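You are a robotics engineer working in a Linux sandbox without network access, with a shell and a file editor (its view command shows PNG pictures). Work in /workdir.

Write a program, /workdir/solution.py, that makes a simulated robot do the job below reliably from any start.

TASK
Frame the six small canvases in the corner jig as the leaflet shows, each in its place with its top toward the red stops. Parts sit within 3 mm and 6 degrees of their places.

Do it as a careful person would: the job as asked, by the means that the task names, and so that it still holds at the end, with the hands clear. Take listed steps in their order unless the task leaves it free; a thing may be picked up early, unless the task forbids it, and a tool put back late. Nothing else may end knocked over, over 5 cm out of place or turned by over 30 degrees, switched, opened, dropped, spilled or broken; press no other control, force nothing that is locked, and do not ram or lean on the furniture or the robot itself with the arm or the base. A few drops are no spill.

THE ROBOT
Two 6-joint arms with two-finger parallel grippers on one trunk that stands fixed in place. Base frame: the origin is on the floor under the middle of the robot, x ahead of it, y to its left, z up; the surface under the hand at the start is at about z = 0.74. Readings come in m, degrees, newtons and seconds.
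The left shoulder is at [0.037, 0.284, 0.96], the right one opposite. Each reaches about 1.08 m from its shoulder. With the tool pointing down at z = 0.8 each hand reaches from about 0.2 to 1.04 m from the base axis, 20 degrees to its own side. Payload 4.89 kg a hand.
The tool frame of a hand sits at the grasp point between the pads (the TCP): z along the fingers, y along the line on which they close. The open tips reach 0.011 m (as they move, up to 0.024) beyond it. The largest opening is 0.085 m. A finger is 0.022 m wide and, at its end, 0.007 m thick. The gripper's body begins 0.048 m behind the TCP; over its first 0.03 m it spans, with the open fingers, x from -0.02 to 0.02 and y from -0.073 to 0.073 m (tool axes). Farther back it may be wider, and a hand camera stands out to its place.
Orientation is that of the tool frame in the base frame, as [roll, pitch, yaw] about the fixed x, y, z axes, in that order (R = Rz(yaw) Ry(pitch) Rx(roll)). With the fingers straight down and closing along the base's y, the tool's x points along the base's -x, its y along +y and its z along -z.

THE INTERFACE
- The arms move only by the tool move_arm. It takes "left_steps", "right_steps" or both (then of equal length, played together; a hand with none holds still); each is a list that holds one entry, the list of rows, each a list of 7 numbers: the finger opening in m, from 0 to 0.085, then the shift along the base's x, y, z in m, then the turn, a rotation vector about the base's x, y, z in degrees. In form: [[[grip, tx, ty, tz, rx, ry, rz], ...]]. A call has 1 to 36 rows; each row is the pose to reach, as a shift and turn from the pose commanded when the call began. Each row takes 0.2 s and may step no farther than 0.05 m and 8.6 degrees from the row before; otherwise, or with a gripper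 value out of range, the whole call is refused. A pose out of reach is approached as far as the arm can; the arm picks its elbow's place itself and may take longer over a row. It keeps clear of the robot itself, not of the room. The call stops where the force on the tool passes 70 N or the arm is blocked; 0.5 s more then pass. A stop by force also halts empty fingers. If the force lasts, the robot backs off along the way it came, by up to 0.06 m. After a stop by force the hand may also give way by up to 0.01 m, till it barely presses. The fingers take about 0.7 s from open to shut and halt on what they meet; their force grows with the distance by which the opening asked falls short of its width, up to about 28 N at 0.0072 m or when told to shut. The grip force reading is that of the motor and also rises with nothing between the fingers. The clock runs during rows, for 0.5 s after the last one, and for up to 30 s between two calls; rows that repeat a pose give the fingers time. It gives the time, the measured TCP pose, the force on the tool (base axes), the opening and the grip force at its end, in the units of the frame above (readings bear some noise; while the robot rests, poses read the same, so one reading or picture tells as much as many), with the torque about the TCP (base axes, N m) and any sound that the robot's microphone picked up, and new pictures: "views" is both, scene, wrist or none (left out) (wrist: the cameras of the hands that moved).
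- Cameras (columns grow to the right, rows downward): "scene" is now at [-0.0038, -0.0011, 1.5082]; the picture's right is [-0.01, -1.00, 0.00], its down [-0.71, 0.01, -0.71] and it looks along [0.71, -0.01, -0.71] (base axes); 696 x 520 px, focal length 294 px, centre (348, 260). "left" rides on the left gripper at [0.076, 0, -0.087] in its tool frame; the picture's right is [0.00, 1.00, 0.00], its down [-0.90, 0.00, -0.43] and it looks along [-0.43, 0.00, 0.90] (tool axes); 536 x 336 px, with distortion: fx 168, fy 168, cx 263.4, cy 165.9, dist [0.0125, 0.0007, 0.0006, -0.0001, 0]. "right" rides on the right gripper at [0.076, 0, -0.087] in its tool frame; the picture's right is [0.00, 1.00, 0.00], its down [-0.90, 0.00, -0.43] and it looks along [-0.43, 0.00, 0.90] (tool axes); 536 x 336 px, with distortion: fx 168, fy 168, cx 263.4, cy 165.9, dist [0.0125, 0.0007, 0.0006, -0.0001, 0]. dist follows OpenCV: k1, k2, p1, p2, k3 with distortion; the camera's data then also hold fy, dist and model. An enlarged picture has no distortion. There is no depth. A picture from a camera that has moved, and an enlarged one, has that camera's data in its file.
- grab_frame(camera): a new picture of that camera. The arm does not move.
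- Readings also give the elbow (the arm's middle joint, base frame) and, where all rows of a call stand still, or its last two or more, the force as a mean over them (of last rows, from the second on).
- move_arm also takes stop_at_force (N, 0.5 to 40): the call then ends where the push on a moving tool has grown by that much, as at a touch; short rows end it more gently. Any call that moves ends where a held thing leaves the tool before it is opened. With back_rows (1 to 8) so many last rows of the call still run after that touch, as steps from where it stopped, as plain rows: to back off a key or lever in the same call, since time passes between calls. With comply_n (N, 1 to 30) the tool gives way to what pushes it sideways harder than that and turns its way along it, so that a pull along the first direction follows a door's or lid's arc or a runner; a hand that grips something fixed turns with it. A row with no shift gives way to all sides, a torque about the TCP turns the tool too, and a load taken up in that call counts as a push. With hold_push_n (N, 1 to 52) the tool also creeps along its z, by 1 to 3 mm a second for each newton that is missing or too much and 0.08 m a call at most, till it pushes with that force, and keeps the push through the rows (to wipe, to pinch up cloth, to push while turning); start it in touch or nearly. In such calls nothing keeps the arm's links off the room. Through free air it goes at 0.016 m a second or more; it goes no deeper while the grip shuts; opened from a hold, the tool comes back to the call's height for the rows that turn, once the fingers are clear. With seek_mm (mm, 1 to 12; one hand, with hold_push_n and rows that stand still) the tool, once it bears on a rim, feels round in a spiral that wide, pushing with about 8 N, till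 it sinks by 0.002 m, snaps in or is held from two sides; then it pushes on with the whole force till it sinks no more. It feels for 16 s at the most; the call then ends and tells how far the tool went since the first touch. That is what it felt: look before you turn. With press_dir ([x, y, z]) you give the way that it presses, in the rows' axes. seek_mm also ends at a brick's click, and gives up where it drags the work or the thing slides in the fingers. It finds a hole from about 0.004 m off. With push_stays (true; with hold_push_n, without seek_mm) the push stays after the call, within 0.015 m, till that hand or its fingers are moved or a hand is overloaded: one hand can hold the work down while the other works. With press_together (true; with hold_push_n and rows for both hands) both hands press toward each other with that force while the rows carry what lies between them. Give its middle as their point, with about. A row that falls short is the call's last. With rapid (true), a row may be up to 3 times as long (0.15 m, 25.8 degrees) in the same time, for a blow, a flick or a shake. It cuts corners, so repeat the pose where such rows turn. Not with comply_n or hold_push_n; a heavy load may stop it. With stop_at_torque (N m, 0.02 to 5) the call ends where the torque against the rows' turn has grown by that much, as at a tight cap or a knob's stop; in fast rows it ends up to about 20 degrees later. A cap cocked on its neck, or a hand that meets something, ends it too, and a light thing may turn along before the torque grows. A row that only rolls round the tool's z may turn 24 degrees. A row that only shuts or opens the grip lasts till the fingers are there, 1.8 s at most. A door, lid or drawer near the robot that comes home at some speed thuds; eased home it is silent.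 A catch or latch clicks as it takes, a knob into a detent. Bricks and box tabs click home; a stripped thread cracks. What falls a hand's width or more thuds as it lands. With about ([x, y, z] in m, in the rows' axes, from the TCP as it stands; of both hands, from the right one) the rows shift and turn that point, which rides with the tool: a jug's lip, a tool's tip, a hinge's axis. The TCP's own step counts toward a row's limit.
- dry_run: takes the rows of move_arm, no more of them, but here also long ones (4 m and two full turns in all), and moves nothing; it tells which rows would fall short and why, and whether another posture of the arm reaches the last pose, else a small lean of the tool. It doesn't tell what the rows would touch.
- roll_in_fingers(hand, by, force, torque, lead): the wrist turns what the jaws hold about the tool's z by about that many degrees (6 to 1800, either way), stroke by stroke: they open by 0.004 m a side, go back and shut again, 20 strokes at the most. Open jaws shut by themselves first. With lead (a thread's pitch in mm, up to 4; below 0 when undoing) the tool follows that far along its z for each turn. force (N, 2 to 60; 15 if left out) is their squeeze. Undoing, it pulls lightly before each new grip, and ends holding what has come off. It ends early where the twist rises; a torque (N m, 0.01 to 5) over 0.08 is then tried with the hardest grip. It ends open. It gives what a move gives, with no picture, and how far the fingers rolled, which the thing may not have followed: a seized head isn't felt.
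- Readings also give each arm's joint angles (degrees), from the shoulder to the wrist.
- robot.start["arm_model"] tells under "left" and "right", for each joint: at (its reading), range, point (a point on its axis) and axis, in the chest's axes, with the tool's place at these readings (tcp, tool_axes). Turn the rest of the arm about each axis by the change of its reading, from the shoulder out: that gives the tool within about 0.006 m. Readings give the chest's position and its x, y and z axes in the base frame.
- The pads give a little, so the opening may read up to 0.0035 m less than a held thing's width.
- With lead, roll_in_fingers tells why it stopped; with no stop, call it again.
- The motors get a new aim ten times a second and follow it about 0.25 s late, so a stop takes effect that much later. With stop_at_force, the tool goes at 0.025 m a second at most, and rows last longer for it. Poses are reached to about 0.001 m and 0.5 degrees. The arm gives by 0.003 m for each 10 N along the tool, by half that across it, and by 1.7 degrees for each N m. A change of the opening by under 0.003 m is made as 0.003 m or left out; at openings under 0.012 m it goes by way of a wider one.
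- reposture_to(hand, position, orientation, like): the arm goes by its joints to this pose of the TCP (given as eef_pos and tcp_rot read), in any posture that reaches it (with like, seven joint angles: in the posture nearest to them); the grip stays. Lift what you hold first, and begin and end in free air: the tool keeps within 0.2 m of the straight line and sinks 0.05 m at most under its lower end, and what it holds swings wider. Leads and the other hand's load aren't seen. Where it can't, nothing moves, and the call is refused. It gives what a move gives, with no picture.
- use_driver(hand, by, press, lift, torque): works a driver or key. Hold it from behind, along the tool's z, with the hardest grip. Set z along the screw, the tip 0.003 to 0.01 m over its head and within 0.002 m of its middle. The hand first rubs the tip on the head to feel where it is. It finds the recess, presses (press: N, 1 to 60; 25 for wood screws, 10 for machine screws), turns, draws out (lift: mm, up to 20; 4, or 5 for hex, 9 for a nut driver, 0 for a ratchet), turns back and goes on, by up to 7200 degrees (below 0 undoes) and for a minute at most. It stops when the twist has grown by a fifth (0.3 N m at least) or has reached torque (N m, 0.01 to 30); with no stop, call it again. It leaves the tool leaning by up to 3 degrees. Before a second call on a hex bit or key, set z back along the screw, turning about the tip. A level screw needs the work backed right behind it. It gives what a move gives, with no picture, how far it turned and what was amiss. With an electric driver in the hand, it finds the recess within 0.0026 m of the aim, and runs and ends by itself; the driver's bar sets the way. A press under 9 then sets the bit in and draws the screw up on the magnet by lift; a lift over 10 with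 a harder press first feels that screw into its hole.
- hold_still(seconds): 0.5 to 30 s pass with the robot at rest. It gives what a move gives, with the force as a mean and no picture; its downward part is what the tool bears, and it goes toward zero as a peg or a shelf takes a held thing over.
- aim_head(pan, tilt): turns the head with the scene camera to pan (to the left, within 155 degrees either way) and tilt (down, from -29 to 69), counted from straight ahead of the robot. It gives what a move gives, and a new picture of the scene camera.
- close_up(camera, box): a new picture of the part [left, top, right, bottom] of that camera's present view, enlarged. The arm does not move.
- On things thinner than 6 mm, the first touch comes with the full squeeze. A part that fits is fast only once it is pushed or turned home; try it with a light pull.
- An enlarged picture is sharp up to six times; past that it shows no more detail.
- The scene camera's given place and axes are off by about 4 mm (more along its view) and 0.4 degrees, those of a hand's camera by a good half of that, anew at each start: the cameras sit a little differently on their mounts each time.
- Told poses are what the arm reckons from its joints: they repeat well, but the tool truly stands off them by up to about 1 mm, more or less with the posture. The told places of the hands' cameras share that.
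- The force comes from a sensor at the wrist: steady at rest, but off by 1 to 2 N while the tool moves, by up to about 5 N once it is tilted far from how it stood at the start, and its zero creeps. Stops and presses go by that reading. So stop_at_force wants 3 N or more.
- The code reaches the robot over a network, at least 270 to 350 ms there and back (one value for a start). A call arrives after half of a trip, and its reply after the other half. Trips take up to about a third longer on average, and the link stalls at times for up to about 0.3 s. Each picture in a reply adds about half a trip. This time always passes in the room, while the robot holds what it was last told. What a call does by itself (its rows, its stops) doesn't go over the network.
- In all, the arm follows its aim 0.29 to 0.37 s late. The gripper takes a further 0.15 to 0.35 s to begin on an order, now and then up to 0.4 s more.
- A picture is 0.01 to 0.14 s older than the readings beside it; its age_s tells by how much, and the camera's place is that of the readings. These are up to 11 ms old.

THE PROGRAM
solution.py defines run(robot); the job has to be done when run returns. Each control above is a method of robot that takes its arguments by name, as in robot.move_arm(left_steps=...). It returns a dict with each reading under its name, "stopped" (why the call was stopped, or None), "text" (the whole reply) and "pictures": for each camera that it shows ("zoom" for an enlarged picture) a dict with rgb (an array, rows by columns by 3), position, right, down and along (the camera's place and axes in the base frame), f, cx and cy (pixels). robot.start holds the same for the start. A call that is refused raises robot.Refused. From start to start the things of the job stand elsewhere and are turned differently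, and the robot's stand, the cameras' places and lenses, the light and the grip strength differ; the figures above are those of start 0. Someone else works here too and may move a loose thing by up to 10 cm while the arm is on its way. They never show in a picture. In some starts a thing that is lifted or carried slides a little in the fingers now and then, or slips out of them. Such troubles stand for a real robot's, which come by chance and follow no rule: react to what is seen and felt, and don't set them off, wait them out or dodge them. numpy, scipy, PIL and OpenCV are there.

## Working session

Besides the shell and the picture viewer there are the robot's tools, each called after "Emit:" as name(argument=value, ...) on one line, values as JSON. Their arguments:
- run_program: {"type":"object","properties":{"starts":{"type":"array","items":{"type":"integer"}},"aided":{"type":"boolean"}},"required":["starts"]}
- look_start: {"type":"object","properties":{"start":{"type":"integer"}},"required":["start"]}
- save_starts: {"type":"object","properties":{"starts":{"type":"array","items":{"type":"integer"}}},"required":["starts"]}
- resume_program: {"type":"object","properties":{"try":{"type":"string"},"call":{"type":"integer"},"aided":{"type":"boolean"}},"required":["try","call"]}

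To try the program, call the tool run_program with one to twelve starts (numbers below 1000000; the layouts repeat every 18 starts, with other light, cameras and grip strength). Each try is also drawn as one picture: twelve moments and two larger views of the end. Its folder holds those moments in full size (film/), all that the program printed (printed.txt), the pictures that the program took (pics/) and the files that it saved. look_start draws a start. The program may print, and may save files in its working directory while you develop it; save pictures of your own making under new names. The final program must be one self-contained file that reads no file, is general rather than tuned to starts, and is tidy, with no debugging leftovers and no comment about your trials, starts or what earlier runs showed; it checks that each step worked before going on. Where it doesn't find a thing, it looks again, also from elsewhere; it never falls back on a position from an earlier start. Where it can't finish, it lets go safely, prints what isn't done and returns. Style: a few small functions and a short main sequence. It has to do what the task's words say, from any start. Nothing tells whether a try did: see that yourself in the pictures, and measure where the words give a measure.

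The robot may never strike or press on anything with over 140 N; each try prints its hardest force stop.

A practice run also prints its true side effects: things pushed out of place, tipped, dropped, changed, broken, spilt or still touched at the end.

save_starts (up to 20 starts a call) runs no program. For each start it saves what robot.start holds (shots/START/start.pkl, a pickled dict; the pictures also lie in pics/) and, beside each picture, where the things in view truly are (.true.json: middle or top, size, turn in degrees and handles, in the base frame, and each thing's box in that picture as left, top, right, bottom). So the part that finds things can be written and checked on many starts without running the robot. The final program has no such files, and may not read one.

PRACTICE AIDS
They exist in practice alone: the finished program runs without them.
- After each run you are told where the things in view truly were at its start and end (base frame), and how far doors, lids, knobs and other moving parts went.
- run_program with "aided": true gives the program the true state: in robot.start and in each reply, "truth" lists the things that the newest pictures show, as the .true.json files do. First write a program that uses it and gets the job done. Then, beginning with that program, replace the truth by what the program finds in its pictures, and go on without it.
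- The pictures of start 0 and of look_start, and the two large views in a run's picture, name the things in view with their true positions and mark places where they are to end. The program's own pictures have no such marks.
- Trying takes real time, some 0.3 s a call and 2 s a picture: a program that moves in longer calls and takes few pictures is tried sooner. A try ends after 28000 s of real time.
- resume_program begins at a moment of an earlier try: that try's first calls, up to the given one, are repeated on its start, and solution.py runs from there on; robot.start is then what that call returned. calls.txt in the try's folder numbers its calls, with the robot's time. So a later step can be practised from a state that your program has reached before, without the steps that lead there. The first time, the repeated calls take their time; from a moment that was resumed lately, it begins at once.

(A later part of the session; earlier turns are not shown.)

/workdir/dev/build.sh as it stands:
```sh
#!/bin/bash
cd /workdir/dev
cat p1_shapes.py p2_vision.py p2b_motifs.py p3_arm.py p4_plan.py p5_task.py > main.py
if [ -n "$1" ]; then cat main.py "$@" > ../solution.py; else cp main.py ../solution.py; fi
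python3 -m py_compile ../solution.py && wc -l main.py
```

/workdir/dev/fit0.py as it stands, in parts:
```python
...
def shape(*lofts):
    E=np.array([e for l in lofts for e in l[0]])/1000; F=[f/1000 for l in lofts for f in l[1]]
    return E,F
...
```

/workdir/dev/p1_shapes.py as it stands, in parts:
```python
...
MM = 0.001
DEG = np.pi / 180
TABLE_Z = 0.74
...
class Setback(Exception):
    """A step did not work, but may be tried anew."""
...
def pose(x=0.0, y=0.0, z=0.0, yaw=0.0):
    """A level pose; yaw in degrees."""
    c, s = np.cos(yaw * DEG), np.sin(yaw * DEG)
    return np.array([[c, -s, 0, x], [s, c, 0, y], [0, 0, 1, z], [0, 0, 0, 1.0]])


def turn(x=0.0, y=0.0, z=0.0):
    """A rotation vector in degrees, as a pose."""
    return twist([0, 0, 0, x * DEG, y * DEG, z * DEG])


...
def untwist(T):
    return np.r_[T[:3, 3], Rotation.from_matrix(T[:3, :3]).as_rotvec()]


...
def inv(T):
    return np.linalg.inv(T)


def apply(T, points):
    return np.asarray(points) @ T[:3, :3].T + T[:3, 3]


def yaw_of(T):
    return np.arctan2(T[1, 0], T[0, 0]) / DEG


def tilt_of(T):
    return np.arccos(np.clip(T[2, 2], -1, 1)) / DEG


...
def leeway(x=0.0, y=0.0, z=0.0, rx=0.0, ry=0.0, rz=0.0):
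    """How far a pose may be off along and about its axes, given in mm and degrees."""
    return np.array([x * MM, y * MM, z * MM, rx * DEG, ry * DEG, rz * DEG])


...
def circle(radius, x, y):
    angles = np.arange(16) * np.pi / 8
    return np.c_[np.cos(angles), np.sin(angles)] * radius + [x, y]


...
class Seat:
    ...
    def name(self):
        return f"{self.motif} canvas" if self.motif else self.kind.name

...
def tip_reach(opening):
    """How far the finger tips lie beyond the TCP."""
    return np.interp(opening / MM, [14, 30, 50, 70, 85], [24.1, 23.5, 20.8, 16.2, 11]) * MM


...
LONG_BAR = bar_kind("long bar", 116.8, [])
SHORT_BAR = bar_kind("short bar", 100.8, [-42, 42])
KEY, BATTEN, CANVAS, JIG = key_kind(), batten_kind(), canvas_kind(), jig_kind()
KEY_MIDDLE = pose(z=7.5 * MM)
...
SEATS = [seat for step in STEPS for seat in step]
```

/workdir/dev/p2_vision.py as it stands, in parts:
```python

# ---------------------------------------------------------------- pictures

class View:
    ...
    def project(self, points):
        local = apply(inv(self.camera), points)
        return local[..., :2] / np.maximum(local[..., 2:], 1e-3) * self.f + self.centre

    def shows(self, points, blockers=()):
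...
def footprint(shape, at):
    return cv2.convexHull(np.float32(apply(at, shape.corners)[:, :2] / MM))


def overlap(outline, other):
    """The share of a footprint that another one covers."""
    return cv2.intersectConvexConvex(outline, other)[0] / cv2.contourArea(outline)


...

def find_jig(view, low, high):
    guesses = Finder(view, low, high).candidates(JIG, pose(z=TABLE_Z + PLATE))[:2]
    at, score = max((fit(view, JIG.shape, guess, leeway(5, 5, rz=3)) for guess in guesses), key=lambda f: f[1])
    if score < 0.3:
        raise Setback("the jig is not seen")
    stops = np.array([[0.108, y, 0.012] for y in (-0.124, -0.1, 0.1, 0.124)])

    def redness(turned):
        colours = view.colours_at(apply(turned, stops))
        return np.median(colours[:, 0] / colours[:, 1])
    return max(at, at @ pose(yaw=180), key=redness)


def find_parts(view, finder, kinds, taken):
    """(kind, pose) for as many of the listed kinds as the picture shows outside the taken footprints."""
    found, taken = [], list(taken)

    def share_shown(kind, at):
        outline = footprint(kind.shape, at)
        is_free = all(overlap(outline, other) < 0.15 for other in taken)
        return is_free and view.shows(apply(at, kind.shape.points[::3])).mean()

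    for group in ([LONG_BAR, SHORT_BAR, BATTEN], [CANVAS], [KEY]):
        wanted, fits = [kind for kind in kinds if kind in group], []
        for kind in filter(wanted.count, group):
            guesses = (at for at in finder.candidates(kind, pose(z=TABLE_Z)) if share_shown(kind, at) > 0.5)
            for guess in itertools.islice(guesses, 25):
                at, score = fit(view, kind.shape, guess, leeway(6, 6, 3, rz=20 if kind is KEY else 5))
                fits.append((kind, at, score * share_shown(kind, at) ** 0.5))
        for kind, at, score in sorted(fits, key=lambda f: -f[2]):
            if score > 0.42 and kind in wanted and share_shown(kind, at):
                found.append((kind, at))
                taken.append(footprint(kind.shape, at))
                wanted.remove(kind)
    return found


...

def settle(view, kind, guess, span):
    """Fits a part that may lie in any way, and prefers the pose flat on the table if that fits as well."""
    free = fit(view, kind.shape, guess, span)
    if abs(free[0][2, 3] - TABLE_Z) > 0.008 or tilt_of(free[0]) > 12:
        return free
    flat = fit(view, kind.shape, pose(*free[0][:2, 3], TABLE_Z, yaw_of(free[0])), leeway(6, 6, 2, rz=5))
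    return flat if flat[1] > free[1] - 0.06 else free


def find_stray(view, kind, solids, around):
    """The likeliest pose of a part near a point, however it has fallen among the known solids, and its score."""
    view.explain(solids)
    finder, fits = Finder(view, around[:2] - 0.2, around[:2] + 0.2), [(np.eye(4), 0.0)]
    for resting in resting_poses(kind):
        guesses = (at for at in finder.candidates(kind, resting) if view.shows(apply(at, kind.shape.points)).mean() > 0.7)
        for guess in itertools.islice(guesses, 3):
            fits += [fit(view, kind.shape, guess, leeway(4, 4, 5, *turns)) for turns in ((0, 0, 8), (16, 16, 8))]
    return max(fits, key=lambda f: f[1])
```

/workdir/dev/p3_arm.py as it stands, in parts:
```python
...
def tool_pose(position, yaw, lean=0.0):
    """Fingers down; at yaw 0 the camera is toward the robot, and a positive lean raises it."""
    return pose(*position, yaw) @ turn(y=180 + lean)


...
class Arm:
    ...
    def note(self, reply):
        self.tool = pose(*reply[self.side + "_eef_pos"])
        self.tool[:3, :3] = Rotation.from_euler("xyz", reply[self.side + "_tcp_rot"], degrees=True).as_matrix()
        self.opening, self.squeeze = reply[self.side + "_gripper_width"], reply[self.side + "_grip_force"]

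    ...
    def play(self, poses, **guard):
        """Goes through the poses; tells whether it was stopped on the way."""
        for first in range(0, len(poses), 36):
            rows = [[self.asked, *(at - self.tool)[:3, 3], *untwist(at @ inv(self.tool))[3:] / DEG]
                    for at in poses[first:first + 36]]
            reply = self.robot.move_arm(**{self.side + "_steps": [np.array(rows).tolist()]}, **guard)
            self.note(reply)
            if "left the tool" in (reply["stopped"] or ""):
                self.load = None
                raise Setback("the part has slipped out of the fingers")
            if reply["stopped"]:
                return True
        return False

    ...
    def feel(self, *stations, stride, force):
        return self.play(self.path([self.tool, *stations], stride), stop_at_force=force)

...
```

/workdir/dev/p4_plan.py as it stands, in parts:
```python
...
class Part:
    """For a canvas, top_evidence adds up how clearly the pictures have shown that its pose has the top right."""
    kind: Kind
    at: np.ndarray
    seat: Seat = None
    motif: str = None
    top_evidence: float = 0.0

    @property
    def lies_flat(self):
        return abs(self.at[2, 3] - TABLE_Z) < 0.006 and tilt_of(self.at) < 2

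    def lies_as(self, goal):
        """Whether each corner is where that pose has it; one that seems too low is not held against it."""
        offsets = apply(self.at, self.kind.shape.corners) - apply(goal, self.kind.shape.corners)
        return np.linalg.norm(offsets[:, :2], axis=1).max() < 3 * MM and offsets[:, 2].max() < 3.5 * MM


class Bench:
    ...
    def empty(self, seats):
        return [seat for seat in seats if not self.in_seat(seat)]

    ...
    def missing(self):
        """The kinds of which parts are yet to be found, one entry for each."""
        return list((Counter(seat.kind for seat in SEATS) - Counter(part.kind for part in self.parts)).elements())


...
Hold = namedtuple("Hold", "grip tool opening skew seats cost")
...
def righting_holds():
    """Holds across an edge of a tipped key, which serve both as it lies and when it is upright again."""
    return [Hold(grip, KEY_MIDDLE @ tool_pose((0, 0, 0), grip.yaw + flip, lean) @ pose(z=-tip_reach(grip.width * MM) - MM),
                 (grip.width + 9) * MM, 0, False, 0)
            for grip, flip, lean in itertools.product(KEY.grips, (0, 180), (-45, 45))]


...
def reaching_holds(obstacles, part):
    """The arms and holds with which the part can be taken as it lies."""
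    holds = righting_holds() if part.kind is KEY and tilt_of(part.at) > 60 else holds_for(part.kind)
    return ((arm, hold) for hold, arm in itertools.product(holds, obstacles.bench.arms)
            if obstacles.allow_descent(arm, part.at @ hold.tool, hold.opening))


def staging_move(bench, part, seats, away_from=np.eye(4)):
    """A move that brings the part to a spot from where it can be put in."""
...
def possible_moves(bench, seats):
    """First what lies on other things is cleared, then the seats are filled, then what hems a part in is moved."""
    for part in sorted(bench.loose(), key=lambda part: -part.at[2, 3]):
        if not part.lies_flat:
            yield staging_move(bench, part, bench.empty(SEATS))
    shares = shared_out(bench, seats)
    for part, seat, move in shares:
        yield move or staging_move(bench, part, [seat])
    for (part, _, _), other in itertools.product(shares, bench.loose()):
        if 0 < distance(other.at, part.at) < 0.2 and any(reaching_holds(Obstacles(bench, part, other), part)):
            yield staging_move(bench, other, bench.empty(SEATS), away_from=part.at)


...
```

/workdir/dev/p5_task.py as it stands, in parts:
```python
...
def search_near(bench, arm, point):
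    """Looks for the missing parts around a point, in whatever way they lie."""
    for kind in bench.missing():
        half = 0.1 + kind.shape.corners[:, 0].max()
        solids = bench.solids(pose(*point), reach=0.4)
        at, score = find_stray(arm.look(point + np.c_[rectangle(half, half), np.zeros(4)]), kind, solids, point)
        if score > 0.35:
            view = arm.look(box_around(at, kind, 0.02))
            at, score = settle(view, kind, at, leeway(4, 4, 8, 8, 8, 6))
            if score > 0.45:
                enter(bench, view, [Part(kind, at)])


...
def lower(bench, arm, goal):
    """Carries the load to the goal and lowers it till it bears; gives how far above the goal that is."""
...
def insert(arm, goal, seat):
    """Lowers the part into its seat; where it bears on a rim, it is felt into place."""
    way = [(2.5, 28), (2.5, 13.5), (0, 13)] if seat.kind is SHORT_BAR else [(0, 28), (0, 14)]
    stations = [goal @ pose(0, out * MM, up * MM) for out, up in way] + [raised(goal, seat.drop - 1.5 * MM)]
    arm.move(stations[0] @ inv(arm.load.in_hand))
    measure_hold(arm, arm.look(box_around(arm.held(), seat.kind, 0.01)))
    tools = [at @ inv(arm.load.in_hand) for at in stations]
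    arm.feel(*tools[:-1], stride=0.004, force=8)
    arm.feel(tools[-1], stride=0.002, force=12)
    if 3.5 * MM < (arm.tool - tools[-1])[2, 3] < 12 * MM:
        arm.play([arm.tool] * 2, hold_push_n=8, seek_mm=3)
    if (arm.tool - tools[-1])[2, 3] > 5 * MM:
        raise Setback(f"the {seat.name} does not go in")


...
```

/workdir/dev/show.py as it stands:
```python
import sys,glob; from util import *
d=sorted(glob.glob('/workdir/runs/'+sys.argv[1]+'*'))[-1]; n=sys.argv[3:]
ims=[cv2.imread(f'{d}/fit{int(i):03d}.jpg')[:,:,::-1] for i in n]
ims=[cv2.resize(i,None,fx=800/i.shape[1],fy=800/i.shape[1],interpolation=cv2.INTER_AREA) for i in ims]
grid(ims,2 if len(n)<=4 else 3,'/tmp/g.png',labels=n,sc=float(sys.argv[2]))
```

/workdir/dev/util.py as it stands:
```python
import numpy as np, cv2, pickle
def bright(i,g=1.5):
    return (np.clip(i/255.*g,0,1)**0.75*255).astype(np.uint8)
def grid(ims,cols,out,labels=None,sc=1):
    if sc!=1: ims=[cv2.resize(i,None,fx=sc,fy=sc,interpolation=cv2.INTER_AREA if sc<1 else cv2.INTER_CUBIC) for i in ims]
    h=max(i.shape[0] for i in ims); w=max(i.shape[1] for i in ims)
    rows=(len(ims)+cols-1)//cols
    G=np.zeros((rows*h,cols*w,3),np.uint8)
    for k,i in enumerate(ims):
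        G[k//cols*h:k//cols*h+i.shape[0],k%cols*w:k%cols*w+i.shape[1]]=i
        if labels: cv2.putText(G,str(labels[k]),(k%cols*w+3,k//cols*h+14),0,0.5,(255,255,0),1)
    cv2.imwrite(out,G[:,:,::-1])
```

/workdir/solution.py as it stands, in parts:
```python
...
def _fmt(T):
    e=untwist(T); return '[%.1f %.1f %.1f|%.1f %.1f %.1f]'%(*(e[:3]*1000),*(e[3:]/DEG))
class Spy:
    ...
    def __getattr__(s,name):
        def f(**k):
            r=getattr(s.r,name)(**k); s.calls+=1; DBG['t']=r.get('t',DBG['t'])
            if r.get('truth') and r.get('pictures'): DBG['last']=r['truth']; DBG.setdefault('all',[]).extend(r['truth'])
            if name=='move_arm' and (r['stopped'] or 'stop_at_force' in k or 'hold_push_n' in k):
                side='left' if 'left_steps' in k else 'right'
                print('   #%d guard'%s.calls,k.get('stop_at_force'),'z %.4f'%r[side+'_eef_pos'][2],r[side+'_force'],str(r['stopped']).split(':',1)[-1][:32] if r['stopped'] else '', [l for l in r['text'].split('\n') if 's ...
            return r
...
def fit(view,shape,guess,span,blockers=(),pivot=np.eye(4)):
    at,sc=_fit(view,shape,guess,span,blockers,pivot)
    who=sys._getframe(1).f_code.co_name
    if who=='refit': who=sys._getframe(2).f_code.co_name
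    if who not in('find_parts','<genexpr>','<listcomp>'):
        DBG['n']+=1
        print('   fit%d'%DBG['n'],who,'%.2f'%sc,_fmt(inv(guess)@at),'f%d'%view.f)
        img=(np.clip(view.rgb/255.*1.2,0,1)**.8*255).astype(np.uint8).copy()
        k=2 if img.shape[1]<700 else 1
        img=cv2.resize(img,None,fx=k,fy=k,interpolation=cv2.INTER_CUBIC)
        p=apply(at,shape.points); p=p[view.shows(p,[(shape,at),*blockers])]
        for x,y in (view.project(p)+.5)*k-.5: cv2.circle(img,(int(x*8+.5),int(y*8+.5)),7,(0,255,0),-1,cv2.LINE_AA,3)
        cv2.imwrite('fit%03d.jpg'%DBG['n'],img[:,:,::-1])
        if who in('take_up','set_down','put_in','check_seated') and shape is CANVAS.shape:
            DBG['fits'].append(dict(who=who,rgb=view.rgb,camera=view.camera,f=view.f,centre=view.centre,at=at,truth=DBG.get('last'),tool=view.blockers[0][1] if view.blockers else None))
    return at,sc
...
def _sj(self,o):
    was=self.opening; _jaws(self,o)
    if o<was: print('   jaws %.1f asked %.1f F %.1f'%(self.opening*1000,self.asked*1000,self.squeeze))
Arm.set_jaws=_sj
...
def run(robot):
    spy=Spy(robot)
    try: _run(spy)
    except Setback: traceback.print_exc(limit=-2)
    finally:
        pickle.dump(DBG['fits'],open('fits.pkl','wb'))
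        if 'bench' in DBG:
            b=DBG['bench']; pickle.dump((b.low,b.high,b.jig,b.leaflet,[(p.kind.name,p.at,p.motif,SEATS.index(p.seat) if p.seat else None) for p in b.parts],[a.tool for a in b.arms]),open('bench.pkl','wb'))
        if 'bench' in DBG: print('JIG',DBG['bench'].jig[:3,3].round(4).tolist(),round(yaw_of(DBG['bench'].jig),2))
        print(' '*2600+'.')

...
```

```bash
cd /workdir/dev; ls /workdir/runs/012_start5 | grep -v '^fit' ; python3 - <<'E'
def sub(f,a,b,n=1):
    s=open(f).read(); assert s.count(a)>=1,(f,a); open(f,'w').write(s.replace(a,b) if n==0 else s.replace(a,b,n))
s=open('p2_vision.py').read(); a=s.index('def settle('); b=s.index('def find_stray('); open('p2_vision.py','w').write(s[:a]+s[b:])
sub('p5_task.py','''            at, score = settle(view, kind, at, leeway(4, 4, 8, 8, 8, 6))
''','''            at, score = fit(view, kind.shape, at, leeway(4, 4, 8, 8, 8, 6))
            if not overlap(footprint(kind.shape, at), footprint(JIG.shape, bench.jig)):
                flat = fit(view, kind.shape, pose(*at[:2, 3], TABLE_Z, yaw_of(at)), leeway(6, 6, 2, rz=5))
                at, score = flat if flat[1] > score - 0.06 else (at, score)
''')
sub('p4_plan.py','''    return [Hold(grip, KEY_MIDDLE @ tool_pose((0, 0, 0), grip.yaw + flip, lean) @ pose(z=-tip_reach(grip.width * MM) - MM),
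                 (grip.width + 9) * MM, 0, False, 0)
            for grip, flip, lean in itertools.product(KEY.grips, (0, 180), (-45, 45))]
''','''    holds = []
    for short, grip, flip, lean in itertools.product((1, 3, 5), KEY.grips, (0, 180), (-45, 45)):
        tool = KEY_MIDDLE @ tool_pose((0, 0, 0), grip.yaw + flip, lean) @ pose(z=-tip_reach(grip.width * MM) - short * MM)
        holds.append(Hold(grip, tool, (grip.width + 9) * MM, 0, False, 0))
    return holds
''')
sub('p4_plan.py','''    def lies_as(self, goal):''','''    @property
    def is_tipped(self):
        return self.kind is KEY and tilt_of(self.at) > 60

    def lies_as(self, goal):''')
sub('p4_plan.py',"if part.kind is KEY and tilt_of(part.at) > 60 else","if part.is_tipped else")
sub('p4_plan.py','''            yield staging_move(bench, part, bench.empty(SEATS))
    shares''','''            yield staging_move(bench, part, bench.empty(SEATS))
        if part.is_tipped:  # its other face serves as the top just as well
            upright = np.eye(3)[np.abs(part.at[2, :2]).argmax()]
            part.at = part.at @ KEY_MIDDLE @ turn(*180 * upright) @ inv(KEY_MIDDLE)
            yield staging_move(bench, part, bench.empty(SEATS))
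    shares''')
E
cat > dbg.py <<'E'

# ================= debug hooks
import pickle, sys, time, traceback, random
np.set_printoptions(suppress=True, precision=2, linewidth=200)
DBG={'n':0,'t':0,'views':[],'truth':{}}
def _fmt(T):
    e=untwist(T); return '[%.1f %.1f %.1f|%.1f %.1f %.1f]'%(*(e[:3]*1000),*(e[3:]/DEG))
class Spy:
    def __init__(s,r): s.r=r; s.start=r.start; s.Refused=r.Refused; s.calls=0
    def __getattr__(s,name):
        def f(**k):
            r=getattr(s.r,name)(**k); s.calls+=1; DBG['t']=r.get('t',DBG['t'])
            if r.get('truth') and r.get('pictures'): DBG['last']=r['truth']
            if name=='move_arm' and (r['stopped'] or 'stop_at_force' in k or 'hold_push_n' in k):
                side='left' if 'left_steps' in k else 'right'
                print('   #%d'%s.calls,'SEEK' if 'seek_mm' in k else 'guard',k.get('stop_at_force'),'z %.4f'%r[side+'_eef_pos'][2],r[side+'_force'],str(r['stopped']).split(':',1)[-1][:40] if r['stopped'] else '', [l[-70:] for l in r['text'].split('\n') if 'sound' in l.lower() or 'heard' in l.lower() or 'first touch' in l] or '')
            return r
        return f
_fit=fit
def _draw(view,shape,at,blockers=()):
    DBG['n']+=1
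    img=(np.clip(view.rgb/255.*1.2,0,1)**.8*255).astype(np.uint8).copy()
    k=2 if img.shape[1]<700 else 1
    img=cv2.resize(img,None,fx=k,fy=k,interpolation=cv2.INTER_CUBIC)
    p=apply(at,shape.points); p=p[view.shows(p,[(shape,at),*blockers])]
    for x,y in (view.project(p)+.5)*k-.5: cv2.circle(img,(int(x*8+.5),int(y*8+.5)),7,(0,255,0),-1,cv2.LINE_AA,3)
    cv2.imwrite('fit%03d.jpg'%DBG['n'],img[:,:,::-1],[cv2.IMWRITE_JPEG_QUALITY,80])
def fit(view,shape,guess,span,blockers=(),pivot=np.eye(4)):
    at,sc=_fit(view,shape,guess,span,blockers,pivot)
    F=sys._getframe(1); names=[]
    while F and len(names)<4: names.append(F.f_code.co_name); F=F.f_back
    who=next(n for n in names if n!='measure' and n[0]!='<')
    if who not in('find_parts','find_stray','find_jig'):
        _draw(view,shape,at,blockers); print('   fit%d'%DBG['n'],who,'%.2f'%sc,_fmt(inv(guess)@at),'f%d'%view.f)
    return at,sc
def _truth_near(at,kind):
    T=[t for t in DBG.get('last') or [] if 'centre' in t and kind.name.split()[0] in t['name'] and kind.name.split()[-1] in t['name']]
    if not T: return ''
    c=apply(at,(kind.shape.corners.min(0)+kind.shape.corners.max(0))/2); t=min(T,key=lambda t:np.linalg.norm(c-t['centre']))
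    return 'truth %s off %s yaw %s/%d tilt %s/%d'%(t['centre'],((c-t['centre'])*1000).round(),t['yaw'],yaw_of(at),t.get('tilt'),tilt_of(at))
_stray=find_stray
def find_stray(view,kind,solids,around):
    t0=time.process_time(); at,sc=_stray(view,kind,solids,around); _draw(view,kind.shape,at)
    print('   fit%d STRAY'%DBG['n'],kind.name,'%.2f'%sc,'at',at[:3,3].round(3).tolist(),'around',around[:2].round(2).tolist(),_truth_near(at,kind),'cpu %.1f'%(time.process_time()-t0))
    K={id(k.shape):k.name for k in (LONG_BAR,SHORT_BAR,KEY,BATTEN,CANVAS,JIG)}
    if len(DBG['views'])<40: DBG['views'].append(dict(n=DBG['n'],kind=kind.name,rgb=view.rgb,camera=view.camera,f=view.f,centre=view.centre,tool=view.blockers[0][1],solids=[(K[id(s)],a) for s,a in solids],around=around,truth=DBG.get('last')))
    return at,sc
_enter=enter
def enter(bench,view,parts):
    _enter(bench,view,parts)
    if len(parts)==1: p=parts[0]; print('   ENTER',p.motif or p.kind.name,'in' if p in bench.parts else 'REJECTED','seat' if p.seat else '','flat' if p.lies_flat else 'perched',_truth_near(p.at,p.kind))
    else: print('   stock',len(parts),'missing',[k.name for k in bench.missing()],[(p.motif[:3],round(p.top_evidence,2)) for p in parts if p.motif])
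_top=read_top
def read_top(view,part):
    r=_top(view,part)
    if r and sys._getframe(1).f_code.co_name!='enter': print('   TURNED',part.motif,part.top_evidence)
    return r
_inspect=inspect
def inspect(bench):
    was=list(bench.parts); _inspect(bench)
    for p in was:
        if p not in bench.parts: print('   UNSEATED',p.seat.name)
_next=next_move
def next_move(bench):
    DBG['bench']=bench; t0=time.process_time(); m=_next(bench)
    print('t%d #%d'%(DBG['t'],bench.robot.calls),m.part.motif or m.part.kind.name,m.arm.side,'from',m.part.at[:2,3].round(3).tolist(),'w',m.hold.grip.width,'lean',round(np.arcsin(m.hold.tool[2,0])/DEG),'skew',m.hold.skew,'to',(inv(bench.jig)@m.goal)[:2,3].round(3).tolist(),'' if m.seat else 'STAGE','' if m.part.lies_flat else 'PERCHED')
    return m
_jaws=Arm.set_jaws
def _sj(self,o):
    was=self.opening; _jaws(self,o)
    if o<was and self.load: print('   jaws %.1f asked %.1f F %.1f'%(self.opening*1000,self.asked*1000,self.squeeze))
Arm.set_jaws=_sj
def _si(self,*a): Exception.__init__(self,*a); print('   SETBACK',*a)
Setback.__init__=_si
_run=run
def run(robot):
    spy=Spy(robot)
    try: _run(spy)
    except Exception: traceback.print_exc(limit=-4,file=sys.stdout)
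    finally:
        pickle.dump(DBG['views'],open('views.pkl','wb'))
        if 'bench' in DBG:
            b=DBG['bench']; pickle.dump((b.low,b.high,b.jig,b.leaflet,[(p.kind.name,p.at,p.motif,SEATS.index(p.seat) if p.seat else None) for p in b.parts],[a.tool for a in b.arms]),open('bench.pkl','wb'))
            print('JIG',b.jig[:3,3].round(4).tolist(),round(yaw_of(b.jig),2),'t',DBG['t'],'cpu',round(time.process_time()))
        print(' '*2600+'.')
E
cat > summ.py <<'E'
import sys,glob,re
for d in sorted(glob.glob('/workdir/runs/'+sys.argv[1]+'*')):
    L=open(d+'/printed.txt').read().split('\n'); print('==',d.split('/')[-1]); cur=''; shown=''
    for i,l in enumerate(L):
        if re.match(r't\d+ #',l): cur=l
        if any(w in l for w in('SETBACK','SEEK','ENTER','TURNED','UNSEATED','FORCED','PERCHED')) or ('stock' in l and 'missing []' not in l):
            if cur!=shown: print(' ',cur[:115]); shown=cur
            if l!=cur: print('     ',(L[i-1].strip()[:70]+' | ' if 'SETBACK' in l else '')+l.strip()[:150])
        elif l.strip() not in('','.') and not l.startswith('   ') and l!=cur and not l.startswith('Trying anew'): print('  >',l[:200])
E
./build.sh dbg.py
```

```text
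bench.pkl
calls.txt
film
film.png
pics
printed.txt
solution.py
1299 main.py
```

Emit:
run_program(starts=[1,2,3,4], aided=true)

```text
start 1: the program ran to its end; ended at 490 s after 169 calls; force stops 0; side effects: none; picture: runs/015_start1/film.png
truly, at the start (base frame, m): long frame bar middle [0.555, -0.007, 0.752], turned 0.0 degrees; short frame bar middle [0.571, 0.062, 0.752], turned 4.0 degrees; long frame bar middle [0.565, -0.398, 0.752], turned 0.0 degrees; short frame bar middle [0.549, -0.481, 0.752], turned 2.0 degrees; bow tie key middle [0.459, -0.352, 0.747], turned -156.0 degrees; bow tie key middle [0.707, -0.536, 0.747], turned 43.0 degrees; bow tie key middle [0.447, 0.231, 0.747], turned -123.0 degrees; bow tie key middle [0.522, 0.134, 0.747], turned -49.0 degrees; mounting batten middle [0.722, 0.22, 0.748], turned 70.0 degrees; mounting batten middle [0.548, -0.56, 0.748], turned -4.0 degrees; dandelion canvas middle [0.657, -0.636, 0.751], turned 92.0 degrees; zebra canvas middle [0.448, -0.282, 0.748], turned 47.0 degrees; ladybird canvas middle [0.714, -0.006, 0.751], turned 0.0 degrees; leopard canvas middle [0.514, 0.315, 0.748], turned -174.0 degrees; ginkgo canvas middle [0.866, -0.591, 0.748], turned -131.0 degrees; knot canvas middle [0.845, 0.089, 0.75], turned 4.0 degrees
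truly, at the end (base frame, m): long frame bar middle [0.536, -0.205, 0.761], turned -90.0 degrees; short frame bar middle [0.571, 0.062, 0.752], turned 4.0 degrees; long frame bar middle [0.692, -0.204, 0.761], turned 90.0 degrees; short frame bar middle [0.549, -0.481, 0.752], turned 2.0 degrees; bow tie key middle [0.459, -0.352, 0.747], turned -156.0 degrees; bow tie key middle [0.707, -0.536, 0.747], turned 43.0 degrees; bow tie key middle [0.447, 0.231, 0.747], turned -123.0 degrees; bow tie key middle [0.522, 0.134, 0.747], turned -49.0 degrees; mounting batten middle [0.722, 0.22, 0.748], turned 70.0 degrees; mounting batten middle [0.548, -0.56, 0.748], turned -4.0 degrees; dandelion canvas middle [0.657, -0.636, 0.751], turned 92.0 degrees; zebra canvas middle [0.448, -0.282, 0.748], turned 47.0 degrees; ladybird canvas middle [0.714, -0.006, 0.751], turned 0.0 degrees; leopard canvas middle [0.514, 0.315, 0.748], turned -174.0 degrees; ginkgo canvas middle [0.866, -0.591, 0.748], turned -131.0 degrees; knot canvas middle [0.845, 0.089, 0.75], turned 4.0 degrees
                                                                                                                                                                                                                                                                                                                                                                                                                                                                                                                                                                                                                                                                                                                                                                                                                                                                                                                                                                                                                                                                                                                                                                                                                                                                                                                                                            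                                                                                                                                                                                                                                                                                                                                                                                                                                                                                                                                                                                                                                                                                                                                                                                                                                                                                                                                                                                                                                                                                                                                                                                                                                      .

start 2: the program ran to its end; ended at 792 s after 410 calls; force stops 0; side effects: sm ginkgo is still touched; picture: runs/015_start2/film.png
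truly, at the start (base frame, m): long frame bar middle [0.562, -0.066, 0.752], turned 89.0 degrees; short frame bar middle [0.67, 0.168, 0.752], turned -72.0 degrees; long frame bar middle [0.657, -0.303, 0.752], turned -4.0 degrees; short frame bar middle [0.665, -0.371, 0.752], turned 0.0 degrees; bow tie key middle [0.886, -0.52, 0.747], turned -138.0 degrees; bow tie key middle [0.748, -0.559, 0.747], turned 51.0 degrees; bow tie key middle [0.662, 0.372, 0.747], turned -26.0 degrees; bow tie key middle [0.706, 0.333, 0.747], turned 108.0 degrees; mounting batten middle [0.876, 0.399, 0.748], turned 11.0 degrees; mounting batten middle [0.664, -0.472, 0.748], turned 6.0 degrees; dandelion canvas middle [0.983, -0.507, 0.751], turned -133.0 degrees; zebra canvas middle [0.853, -0.415, 0.748], turned -144.0 degrees; ladybird canvas middle [0.953, 0.256, 0.751], turned -88.0 degrees; leopard canvas middle [0.795, 0.219, 0.748], turned 29.0 degrees; ginkgo canvas middle [0.982, -0.389, 0.748], turned -14.0 degrees; knot canvas middle [0.793, 0.119, 0.75], turned -112.0 degrees
truly, at the end (base frame, m): long frame bar middle [0.636, -0.105, 0.761], turned -90.0 degrees; short frame bar middle [0.715, -0.01, 0.761], turned 180.0 degrees; long frame bar middle [0.794, -0.105, 0.761], turned 90.0 degrees; short frame bar middle [0.716, -0.2, 0.761], turned 0.0 degrees; bow tie key middle [0.786, -0.192, 0.756], turned -135.0 degrees; bow tie key middle [0.644, -0.192, 0.756], turned 137.0 degrees; bow tie key middle [0.786, -0.018, 0.756], turned -45.0 degrees; bow tie key middle [0.644, -0.018, 0.756], turned 45.0 degrees; mounting batten middle [0.673, -0.105, 0.765], turned -90.0 degrees; mounting batten middle [0.757, -0.105, 0.765], turned 90.0 degrees; dandelion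 canvas middle [0.757, -0.039, 0.776], turned -90.0 degrees; zebra canvas middle [0.757, -0.105, 0.773], turned -90.0 degrees; ladybird canvas middle [0.757, -0.171, 0.776], turned -90.0 degrees; leopard canvas middle [0.673, -0.039, 0.773], turned -90.0 degrees; ginkgo canvas middle [0.829, -0.333, 1.241], turned -40.0 degrees; knot canvas middle [0.674, -0.171, 0.775], turned -90.0 degrees
                                                                                                                                                                                                                                                                                                                                                                                                                                                                                                                                                                                                                                                                                                                                                                                                                                                                                                                                                                                                                                                                                                                                                                                                                                                                                                                                                                                                                                                                                                                                                                                                                                                                                                                                                                                                                                                                                                                                                                                                                                                                                     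                                                                                                                                                                                                                                                                                                                                                                                                                                                                                                             .

start 3: the program ran to its end; ended at 4766 s after 2061 calls; force stops 0; side effects: sm zebra on the floor; picture: runs/015_start3/film.png
truly, at the start (base frame, m): long frame bar middle [0.73, 0.084, 0.752], turned 5.0 degrees; short frame bar middle [0.699, 0.162, 0.752], turned 4.0 degrees; long frame bar middle [0.716, -0.275, 0.752], turned 6.0 degrees; short frame bar middle [0.674, -0.375, 0.752], turned -3.0 degrees; bow tie key middle [0.863, -0.306, 0.747], turned -116.0 degrees; bow tie key middle [0.995, 0.187, 0.747], turned -13.0 degrees; bow tie key middle [0.597, 0.234, 0.747], turned 22.0 degrees; mounting batten middle [0.695, 0.325, 0.748], turned 83.0 degrees; mounting batten middle [0.701, -0.461, 0.748], turned 2.0 degrees; dandelion canvas middle [0.739, -0.54, 0.751], turned -98.0 degrees; zebra canvas middle [0.888, -0.388, 0.748], turned 3.0 degrees; ladybird canvas middle [1.038, 0.264, 0.751], turned -145.0 degrees; leopard canvas middle [0.898, 0.21, 0.748], turned 27.0 degrees; ginkgo canvas middle [1.045, -0.442, 0.748], turned 146.0 degrees; knot canvas middle [0.804, 0.377, 0.75], turned 154.0 degrees; teal t-shirt middle [0.722, 0.624, 0.766], its own corners (two of the hem, then the upper outer ends) [[0.74, 0.616, 0.741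], [0.706, 0.675, 0.741], [0.684, 0.711, 0.745], [0.788, 0.551, 0.741]], the middle of its top edge [0.722, 0.739, 0.741], 24% lying open
truly, at the end (base frame, m): long frame bar middle [0.686, -0.105, 0.761], turned -90.0 degrees; short frame bar middle [0.765, -0.01, 0.761], turned -180.0 degrees; long frame bar middle [0.844, -0.105, 0.761], turned 90.0 degrees; short frame bar middle [0.766, -0.2, 0.761], turned 0.0 degrees; bow tie key middle [0.836, -0.192, 0.756], turned -135.0 degrees; bow tie key middle [0.694, -0.018, 0.756], turned 44.0 degrees; bow tie key middle [0.836, -0.018, 0.756], turned -45.0 degrees; bow tie key middle [0.694, -0.192, 0.756], turned -44.0 degrees; mounting batten middle [0.724, -0.105, 0.765], turned 90.0 degrees; mounting batten middle [0.808, -0.105, 0.765], turned 90.0 degrees; dandelion canvas middle [0.807, -0.039, 0.776], turned -90.0 degrees; zebra canvas middle [0.5, -0.28, 0.008], turned 80.0 degrees; ladybird canvas middle [0.808, -0.171, 0.776], turned -90.0 degrees; leopard canvas middle [0.898, 0.21, 0.748], turned 27.0 degrees; ginkgo canvas middle [1.045, -0.442, 0.748], turned 146.0 degrees; knot canvas middle [0.804, 0.377, 0.75], turned 154.0 degrees
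                                                                                                                                                                                                                                                                                                                                                                                                                                                                                                                                                                                                                                                                                                                                                                                                                                                                                                                                                                                                                                                                                                                                                                                                                                                                                                                                                                                                                                                                                                                                                                                                                                                                                                                                                                                                                                                                                                                                                                                                                                                                                                                                                                                                                                                                                                                                                                                                                                                                                                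                                                                                                  .

start 4: the program ran to its end; ended at 851 s after 368 calls; force stops 0; side effects: none; picture: runs/015_start4/film.png
truly, at the start (base frame, m): long frame bar middle [0.572, 0.092, 0.752], turned -2.0 degrees; short frame bar middle [0.55, 0.17, 0.752], turned 0.0 degrees; long frame bar middle [0.559, -0.285, 0.752], turned 170.0 degrees; short frame bar middle [0.541, -0.377, 0.752], turned -2.0 degrees; bow tie key middle [0.492, -0.543, 0.747], turned 5.0 degrees; bow tie key middle [0.726, -0.27, 0.747], turned -25.0 degrees; bow tie key middle [0.763, 0.3, 0.747], turned 104.0 degrees; bow tie key middle [0.436, 0.298, 0.747], turned -82.0 degrees; mounting batten middle [0.599, 0.241, 0.748], turned -2.0 degrees; mounting batten middle [0.565, -0.45, 0.748], turned 0.0 degrees; dandelion canvas middle [0.836, -0.518, 0.751], turned -118.0 degrees; zebra canvas middle [0.727, -0.378, 0.748], turned 100.0 degrees; ladybird canvas middle [0.788, 0.213, 0.751], turned 24.0 degrees; leopard canvas middle [0.54, 0.415, 0.748], turned -144.0 degrees; ginkgo canvas middle [0.733, -0.479, 0.748], turned 114.0 degrees; knot canvas middle [0.674, 0.385, 0.75], turned -104.0 degrees
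truly, at the end (base frame, m): long frame bar middle [0.536, -0.105, 0.761], turned -90.0 degrees; short frame bar middle [0.615, -0.01, 0.761], turned -180.0 degrees; long frame bar middle [0.694, -0.105, 0.761], turned 90.0 degrees; short frame bar middle [0.615, -0.2, 0.761], turned 0.0 degrees; bow tie key middle [0.492, -0.543, 0.747], turned 5.0 degrees; bow tie key middle [0.544, -0.192, 0.756], turned -45.0 degrees; bow tie key middle [0.544, -0.018, 0.756], turned 45.0 degrees; bow tie key middle [0.686, -0.192, 0.756], turned -134.0 degrees; mounting batten middle [0.599, 0.241, 0.748], turned -2.0 degrees; mounting batten middle [0.565, -0.45, 0.748], turned 0.0 degrees; dandelion canvas middle [0.836, -0.518, 0.751], turned -118.0 degrees; zebra canvas middle [0.727, -0.378, 0.748], turned 100.0 degrees; ladybird canvas middle [0.788, 0.213, 0.751], turned 24.0 degrees; leopard canvas middle [0.54, 0.415, 0.748], turned -144.0 degrees; ginkgo canvas middle [0.733, -0.479, 0.748], turned 114.0 degrees; knot canvas middle [0.674, 0.385, 0.75], turned -104.0 degrees
                                                                                                                                                                                                                                                                                                                                                                                                                                                                                                                                                                                                                                                                                                                                                                                                                                                                                                                                                                                                                                                                                                                                                                                                                                                                                                                                                        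                                                                                                                                                                                                                                                                                                                                                                                                                                                                                                                                                                                                                                                                                                                                                                                                                                                                                                                                                                                                                                                                                                                                                                                                                                          .
```

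```bash
cd /workdir/dev
for s in 1 2 3 4; do python3 summ.py 015_start$s | cut -c1-190 | awk '!seen[$0]++' | head -24; done
```

```text
== 015_start1
  t71 #34 long bar right from [0.565, -0.398] w 10 lean 0 skew 0 to [0.079, -0.0]  
      #50 SEEK None z 0.7844 [0.1, -0.3, 1.0]  it sank and bears again, or is held fro ['the right tool went since the first touch: [-0.002, 0.0029, -0.005]
      fit20 put_in 0.76 [-3.6 -1.6 0.6|0.2 0.3 -0.1] f201 | SETBACK the long bar does not sit right
      stock 15 missing [] [('kno', np.float32(0.15)), ('lad', np.float32(0.7 | SETBACK no long bar was found within reach
      stock 15 missing [] [('kno', np.float32(0.14)), ('lad', np.float32(0.7 | SETBACK no long bar was found within reach
  > Not in the frame: long bar, short bar, short bar, bow tie key, bow tie key, bow tie key, bow tie key, batten, batten, dandelion canvas, zebra canvas, ladybird canvas, leopard canvas, gin
  > JIG [0.6159, -0.2054, 0.7492] -0.23 t 488.6 cpu 230
== 015_start2
  t705 #379 ginkgo right from [0.986, -0.391] w 50 lean -9 skew -10 to [0.117, -0.228] STAGE 
      #390 guard 4 z 0.7815 [0.1, -0.2, 0.0]  the force on the tool changed  | SETBACK something lies under the canvas
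      Trying anew: something lies under the canvas | SETBACK no free way for the arm
      Trying anew: no free way for the arm | SETBACK no free way for the arm
  > Not in the frame: ginkgo canvas
  > JIG [0.7159, -0.1055, 0.7489] -0.01 t 791.8 cpu 66
== 015_start3
  t70 #34 long bar left from [0.73, 0.083] w 10 lean 0 skew 0 to [-0.079, -0.0]  
      #39 guard 6 z 0.7886 [-0.3, 0.3, 0.9]  the force on the tool changed b | SETBACK the fingers met something
  t208 #100 bow tie key left from [0.597, 0.234] w 13.6 lean 0 skew 0 to [-0.071, -0.087]  
      #116 SEEK None z 0.7819 [1.3, 0.2, 0.1]  it sank and bears again, or is held fro ['the left tool went since the first touch: [-0.001, 0.0001, 0.0]']
  t265 #124 bow tie key right from [0.865, -0.307] w 13.6 lean 0 skew 0 to [0.071, -0.087]  
      #140 SEEK None z 0.7817 [1.0, 1.0, 0.4]  it sank and bears again, or is held fro ['the right tool went since the first touch: [-0.0021, -0.0015, 0.000
  t539 #269 zebra right from [0.89, -0.389] w 50 lean 0 skew 0 to [0.042, 0.0]  
      #275 guard None z 0.7648 [-0.1, -0.2, 1.1]  the held thing left the to | SETBACK the part has slipped out of the fingers
      stock 5 missing ['canvas'] [('lad', np.float32(0.56)), ('dan', np.float32(0.37)), ('leo', np.float32(0.6)), ('kno', np.float32(0.1)), ('gin', np.float
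      ENTER canvas REJECTED  perched truth [1.045, -0.442, 0.748] off [-101.  218.   -7.] yaw 146.0/-158 tilt 0/70
      ENTER canvas REJECTED  perched truth [1.045, -0.442, 0.748] off [-12. 146.  17.] yaw 146.0/87 tilt 0/26
      ENTER canvas REJECTED  perched truth [0.739, -0.54, 0.751] off [-15.  19.  45.] yaw -98.0/61 tilt 0/47
      ENTER canvas REJECTED  flat truth [1.045, -0.442, 0.748] off [-100.  202.   -1.] yaw 146.0/177 tilt 0/0
      ENTER canvas REJECTED  perched truth [0.898, 0.21, 0.748] off [  43. -306.   38.] yaw 27.0/166 tilt 0/25
      ENTER canvas REJECTED  perched truth [1.038, 0.264, 0.751] off [  -2. -124.   44.] yaw -145.0/95 tilt 0/22
      ENTER canvas REJECTED  flat truth [0.898, 0.21, 0.748] off [ 1.  1. -1.] yaw 27.0/26 tilt 0/0
      ENTER canvas REJECTED  perched truth [1.038, 0.264, 0.751] off [  90. -192.   -6.] yaw -145.0/-21 tilt 0/39
      ENTER canvas REJECTED  flat truth [0.804, 0.377, 0.75] off [ 1.  1. -3.] yaw 154.0/153 tilt 0/0
      ENTER canvas REJECTED  flat truth [1.038, 0.264, 0.751] off [-6.  7. -4.] yaw -145.0/35 tilt 0/0
  t865 #412 dandelion right from [0.746, -0.431] w 50 lean 0 skew 0 to [0.042, 0.066]  
      fit183 put_in 0.88 [-0.2 -0.1 -1.6|0.6 0.4 0.1] f507 | SETBACK no zebra canvas was found within reach
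      stock 3 missing ['canvas'] [('leo', np.float32(0.6)), ('kno', np.float32(0.1)), ('gin', np.float32(0.8))]
      ENTER canvas REJECTED  perched truth [0.808, -0.171, 0.776] off [262.  55.  12.] yaw -90.0/170 tilt 0/8
== 015_start4
  t293 #153 bow tie key right from [0.493, -0.543] w 24 lean -21 skew 0 to [-0.061, -0.225] STAGE 
      #155 guard None z 0.8203 [0.8, 1.7, -1.1]  the arm was blocked; the co | SETBACK the right arm was held up
  t320 #165 bow tie key right from [0.493, -0.543] w 24 lean -21 skew 0 to [-0.061, -0.225] STAGE 
      #166 guard None z 0.8228 [0.4, 1.9, -1.1]  the arm was blocked; the co | SETBACK the right arm was held up
  t347 #176 bow tie key right from [0.493, -0.543] w 24 lean -21 skew 0 to [-0.061, -0.225] STAGE 
      #179 guard None z 0.8098 [1.0, 1.5, -1.2]  the arm was blocked; the co | SETBACK the right arm was held up
  t379 #189 bow tie key right from [0.493, -0.543] w 24 lean -21 skew 0 to [-0.061, -0.225] STAGE 
      #190 guard None z 0.8200 [1.1, 1.7, -0.9]  the arm was blocked; the co | SETBACK the right arm was held up
  t407 #200 bow tie key right from [0.493, -0.543] w 24 lean -21 skew 0 to [-0.061, -0.225] STAGE 
      #201 guard None z 0.8210 [1.0, 1.8, -1.2]  the arm was blocked; the co | SETBACK the right arm was held up
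  t436 #211 bow tie key right from [0.493, -0.543] w 24 lean -21 skew 0 to [-0.061, -0.225] STAGE 
      #212 guard None z 0.8199 [1.0, 1.8, -1.4]  the arm was blocked (forear | SETBACK the right arm was held up
  t464 #222 bow tie key right from [0.493, -0.543] w 24 lean -21 skew 0 to [-0.061, -0.225] STAGE 
      #223 guard None z 0.8188 [0.9, 1.8, -1.3]  the arm was blocked (forear | SETBACK the right arm was held up
  t493 #233 bow tie key right from [0.493, -0.543] w 24 lean -21 skew 0 to [-0.061, -0.225] STAGE 
      #234 guard None z 0.8209 [0.9, 2.0, -1.4]  the arm was blocked; the co | SETBACK the right arm was held up
  t522 #244 bow tie key right from [0.493, -0.543] w 24 lean -21 skew 0 to [-0.061, -0.225] STAGE 
      #245 guard None z 0.8201 [0.9, 1.9, -1.3]  the arm was blocked; the co | SETBACK the right arm was held up
  t550 #255 bow tie key right from [0.493, -0.543] w 24 lean -21 skew 0 to [-0.061, -0.225] STAGE 
      #256 guard None z 0.8222 [1.1, 1.8, -1.4]  the arm was blocked (forear | SETBACK the right arm was held up
  t578 #266 bow tie key right from [0.493, -0.543] w 24 lean -21 skew 0 to [-0.061, -0.225] STAGE 
      #267 guard None z 0.8208 [1.2, 1.7, -1.2]  the arm was blocked; the co | SETBACK the right arm was held up
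  t606 #277 bow tie key right from [0.493, -0.543] w 24 lean -21 skew 0 to [-0.061, -0.225] STAGE 
```

```bash
cd /workdir/runs; sed -n '/^t71 #34/,+24p' 015_start1/printed.txt | cut -c1-200; echo; sed -n '/^t705 #379/,+8p' 015_start2/printed.txt | cut -c1-150; echo; sed -n '/^t539 #269/,+12p' 015_start3/printed.txt | cut -c1-150;  sed -n '/^t208 #100/,+16p' 015_start3/printed.txt | cut -c1-170; grep -h "blocked" 015_start4/calls.txt | head -3; grep -c . 015_start4/calls.txt; ls 015_start4/film
```

```text
t71 #34 long bar right from [0.565, -0.398] w 10 lean 0 skew 0 to [0.079, -0.0]  
   fit14 sight 0.81 [-0.6 0.2 0.7|0.0 0.0 0.0] f201
   #39 guard 6 z 0.7760 [0.3, 0.1, 0.4]  
   jaws 9.9 asked 0.0 F 22.4
   fit15 measure_hold 0.82 [-2.7 0.0 -0.6|0.2 0.8 -0.2] f176
   fit16 measure_hold 0.82 [-2.6 -0.1 -1.6|0.0 0.3 -0.1] f176
   fit17 measure_seat 0.60 [-0.1 1.2 -0.1|0.0 0.0 -0.1] f176
   fit18 measure_hold 0.78 [0.2 -0.1 -0.1|0.1 -0.1 0.0] f174
   fit19 measure_hold 0.78 [0.2 -0.1 -0.1|0.2 -0.3 0.0] f174
   #48 guard 8 z 0.7984 [0.2, -0.1, -0.6]  
   #49 guard 12 z 0.7894 [-0.6, 0.3, 1.2]  the force on the tool changed by as muc 
   #50 SEEK None z 0.7844 [0.1, -0.3, 1.0]  it sank and bears again, or is held fro ['the right tool went since the first touch: [-0.002, 0.0029, -0.005]']
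   fit20 put_in 0.76 [-3.6 -1.6 0.6|0.2 0.3 -0.1] f201
   SETBACK the long bar does not sit right
Trying anew: the long bar does not sit right
   fit21 inspect 0.79 [0.5 0.3 0.1|0.0 0.0 0.0] f231
   stock 15 missing [] [('kno', np.float32(0.15)), ('lad', np.float32(0.74)), ('gin', np.float32(0.78)), ('dan', np.float32(0.28)), ('leo', np.float32(0.65)), ('zeb', np.float32(-0.0))]
   SETBACK no long bar was found within reach
Trying anew: no long bar was found within reach
   fit22 inspect 0.65 [0.8 0.3 0.4|0.0 0.0 0.0] f230
   stock 15 missing [] [('kno', np.float32(0.15)), ('lad', np.float32(0.74)), ('dan', np.float32(0.28)), ('gin', np.float32(0.78)), ('leo', np.float32(0.65)), ('zeb', np.float32(-0.0))]
   SETBACK no long bar was found within reach
Trying anew: no long bar was found within reach
   fit23 inspect 0.64 [0.7 0.2 0.2|0.0 0.0 0.0] f233
   stock 15 missing [] [('kno', np.float32(0.15)), ('lad', np.float32(0.74)), ('gin', np.float32(0.78)), ('dan', np.float32(0.28)), ('leo', np.float32(0.64)), ('zeb', np.float32(0.0))]

t705 #379 ginkgo right from [0.986, -0.391] w 50 lean -9 skew -10 to [0.117, -0.228] STAGE 
   fit130 sight 0.81 [-1.9 -1.0 -0.9|0.0 0.0 0.3] f457
   #384 guard 6 z 0.7626 [0.2, -0.8, -0.1]  
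   jaws 51.3 asked 47.0 F 9.8
   #390 guard 4 z 0.7815 [0.1, -0.2, 0.0]  the force on the tool changed by as muc 
   SETBACK something lies under the canvas
Trying anew: something lies under the canvas
   SETBACK no free way for the arm
Trying anew: no free way for the arm

t539 #269 zebra right from [0.89, -0.389] w 50 lean 0 skew 0 to [0.042, 0.0]  
   fit92 sight 0.85 [-1.2 -1.3 0.3|0.0 0.0 0.3] f512
   #273 guard 6 z 0.7641 [0.1, -0.5, 1.4]  
   #275 guard None z 0.7648 [-0.1, -0.2, 1.1]  the held thing left the tool; the comma 
   SETBACK the part has slipped out of the fingers
Trying anew: the part has slipped out of the fingers
   fit93 inspect 0.86 [0.5 -0.1 -0.4|0.0 0.0 0.0] f230
   fit94 inspect 0.74 [0.5 -0.5 0.9|-0.1 0.1 0.1] f382
   fit95 inspect 0.78 [0.4 -0.2 0.5|0.0 0.1 0.2] f307
   fit96 inspect 0.81 [-0.7 -0.5 -0.2|0.1 3.2 -2.6] f632
   fit97 inspect 0.83 [-0.6 -0.0 0.3|0.1 0.1 1.0] f632
   stock 5 missing ['canvas'] [('lad', np.float32(0.56)), ('dan', np.float32(0.37)), ('leo', np.float32(0.6)), ('kno', np.float32(0.1)), ('gin', np.fl
   fit98 STRAY canvas 0.72 at [0.948, -0.229, 0.74] around [0.89, -0.39] truth [1.045, -0.442, 0.748] off [-101.  218.   -6.] yaw 146.0/-145 tilt 0/77
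t208 #100 bow tie key left from [0.597, 0.234] w 13.6 lean 0 skew 0 to [-0.071, -0.087]  
   fit38 sight 0.61 [-0.2 -0.1 0.8|0.0 0.0 0.2] f845
   #105 guard 6 z 0.7725 [0.1, 0.2, -0.1]  
   jaws 13.3 asked 0.0 F 27.8
   fit39 measure_hold 0.70 [-0.7 -0.5 -1.2|-0.0 0.7 -0.2] f393
   fit40 measure_hold 0.72 [-0.2 -0.4 -1.9|0.2 0.6 -0.2] f393
   fit41 measure_seat 0.70 [-0.5 -1.3 -0.2|0.0 0.0 0.0] f393
   fit42 measure_seat 0.51 [-0.0 0.7 0.2|0.0 0.0 -0.5] f393
   fit43 measure_hold 0.68 [0.9 -0.0 0.0|0.0 -0.4 -0.0] f706
   fit44 measure_hold 0.66 [0.9 -0.0 0.2|0.0 -0.5 0.0] f706
   #114 guard 8 z 0.7961 [-0.1, 0.2, -0.1]  
   #115 guard 12 z 0.7885 [-1.4, 0.4, 6.3]  
   #116 SEEK None z 0.7819 [1.3, 0.2, 0.1]  it sank and bears again, or is held fro ['the left tool went since the first touch: [-0.001, 0.0001, 0.0]']
   #121 guard 8 z 0.7884 [-1.7, 0.8, 7.1]  
   fit45 put_in 0.65 [-1.3 0.0 1.2|2.3 -0.6 -0.6] f885
t265 #124 bow tie key right from [0.865, -0.307] w 13.6 lean 0 skew 0 to [0.071, -0.087]  
   fit46 sight 0.68 [-0.6 3.7 0.5|0.0 0.0 -2.3] f832
368
00_0s.png
01_47s.png
02_72s.png
03_108s.png
04_154s.png
05_193s.png
06_273s.png
07_342s.png
08_477s.png
09_663s.png
10_742s.png
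11_851s.png
```

```bash
cd /workdir/dev; python3 show.py 015_start1 1 15 17 18 20; python3 - <<'E'
from util import *
import glob
ims=[cv2.imread(f)[:,:,::-1] for f in ('/workdir/runs/015_start4/film/07_342s.png','/workdir/runs/015_start4/film/08_477s.png','/workdir/runs/015_start4/film/09_663s.png','/workdir/runs/015_start4/film/10_742s.png')]
print(ims[0].shape); grid(ims,2,'/tmp/g2.png',sc=700/ims[0].shape[1])
E
```

```text
(400, 640, 3)
```

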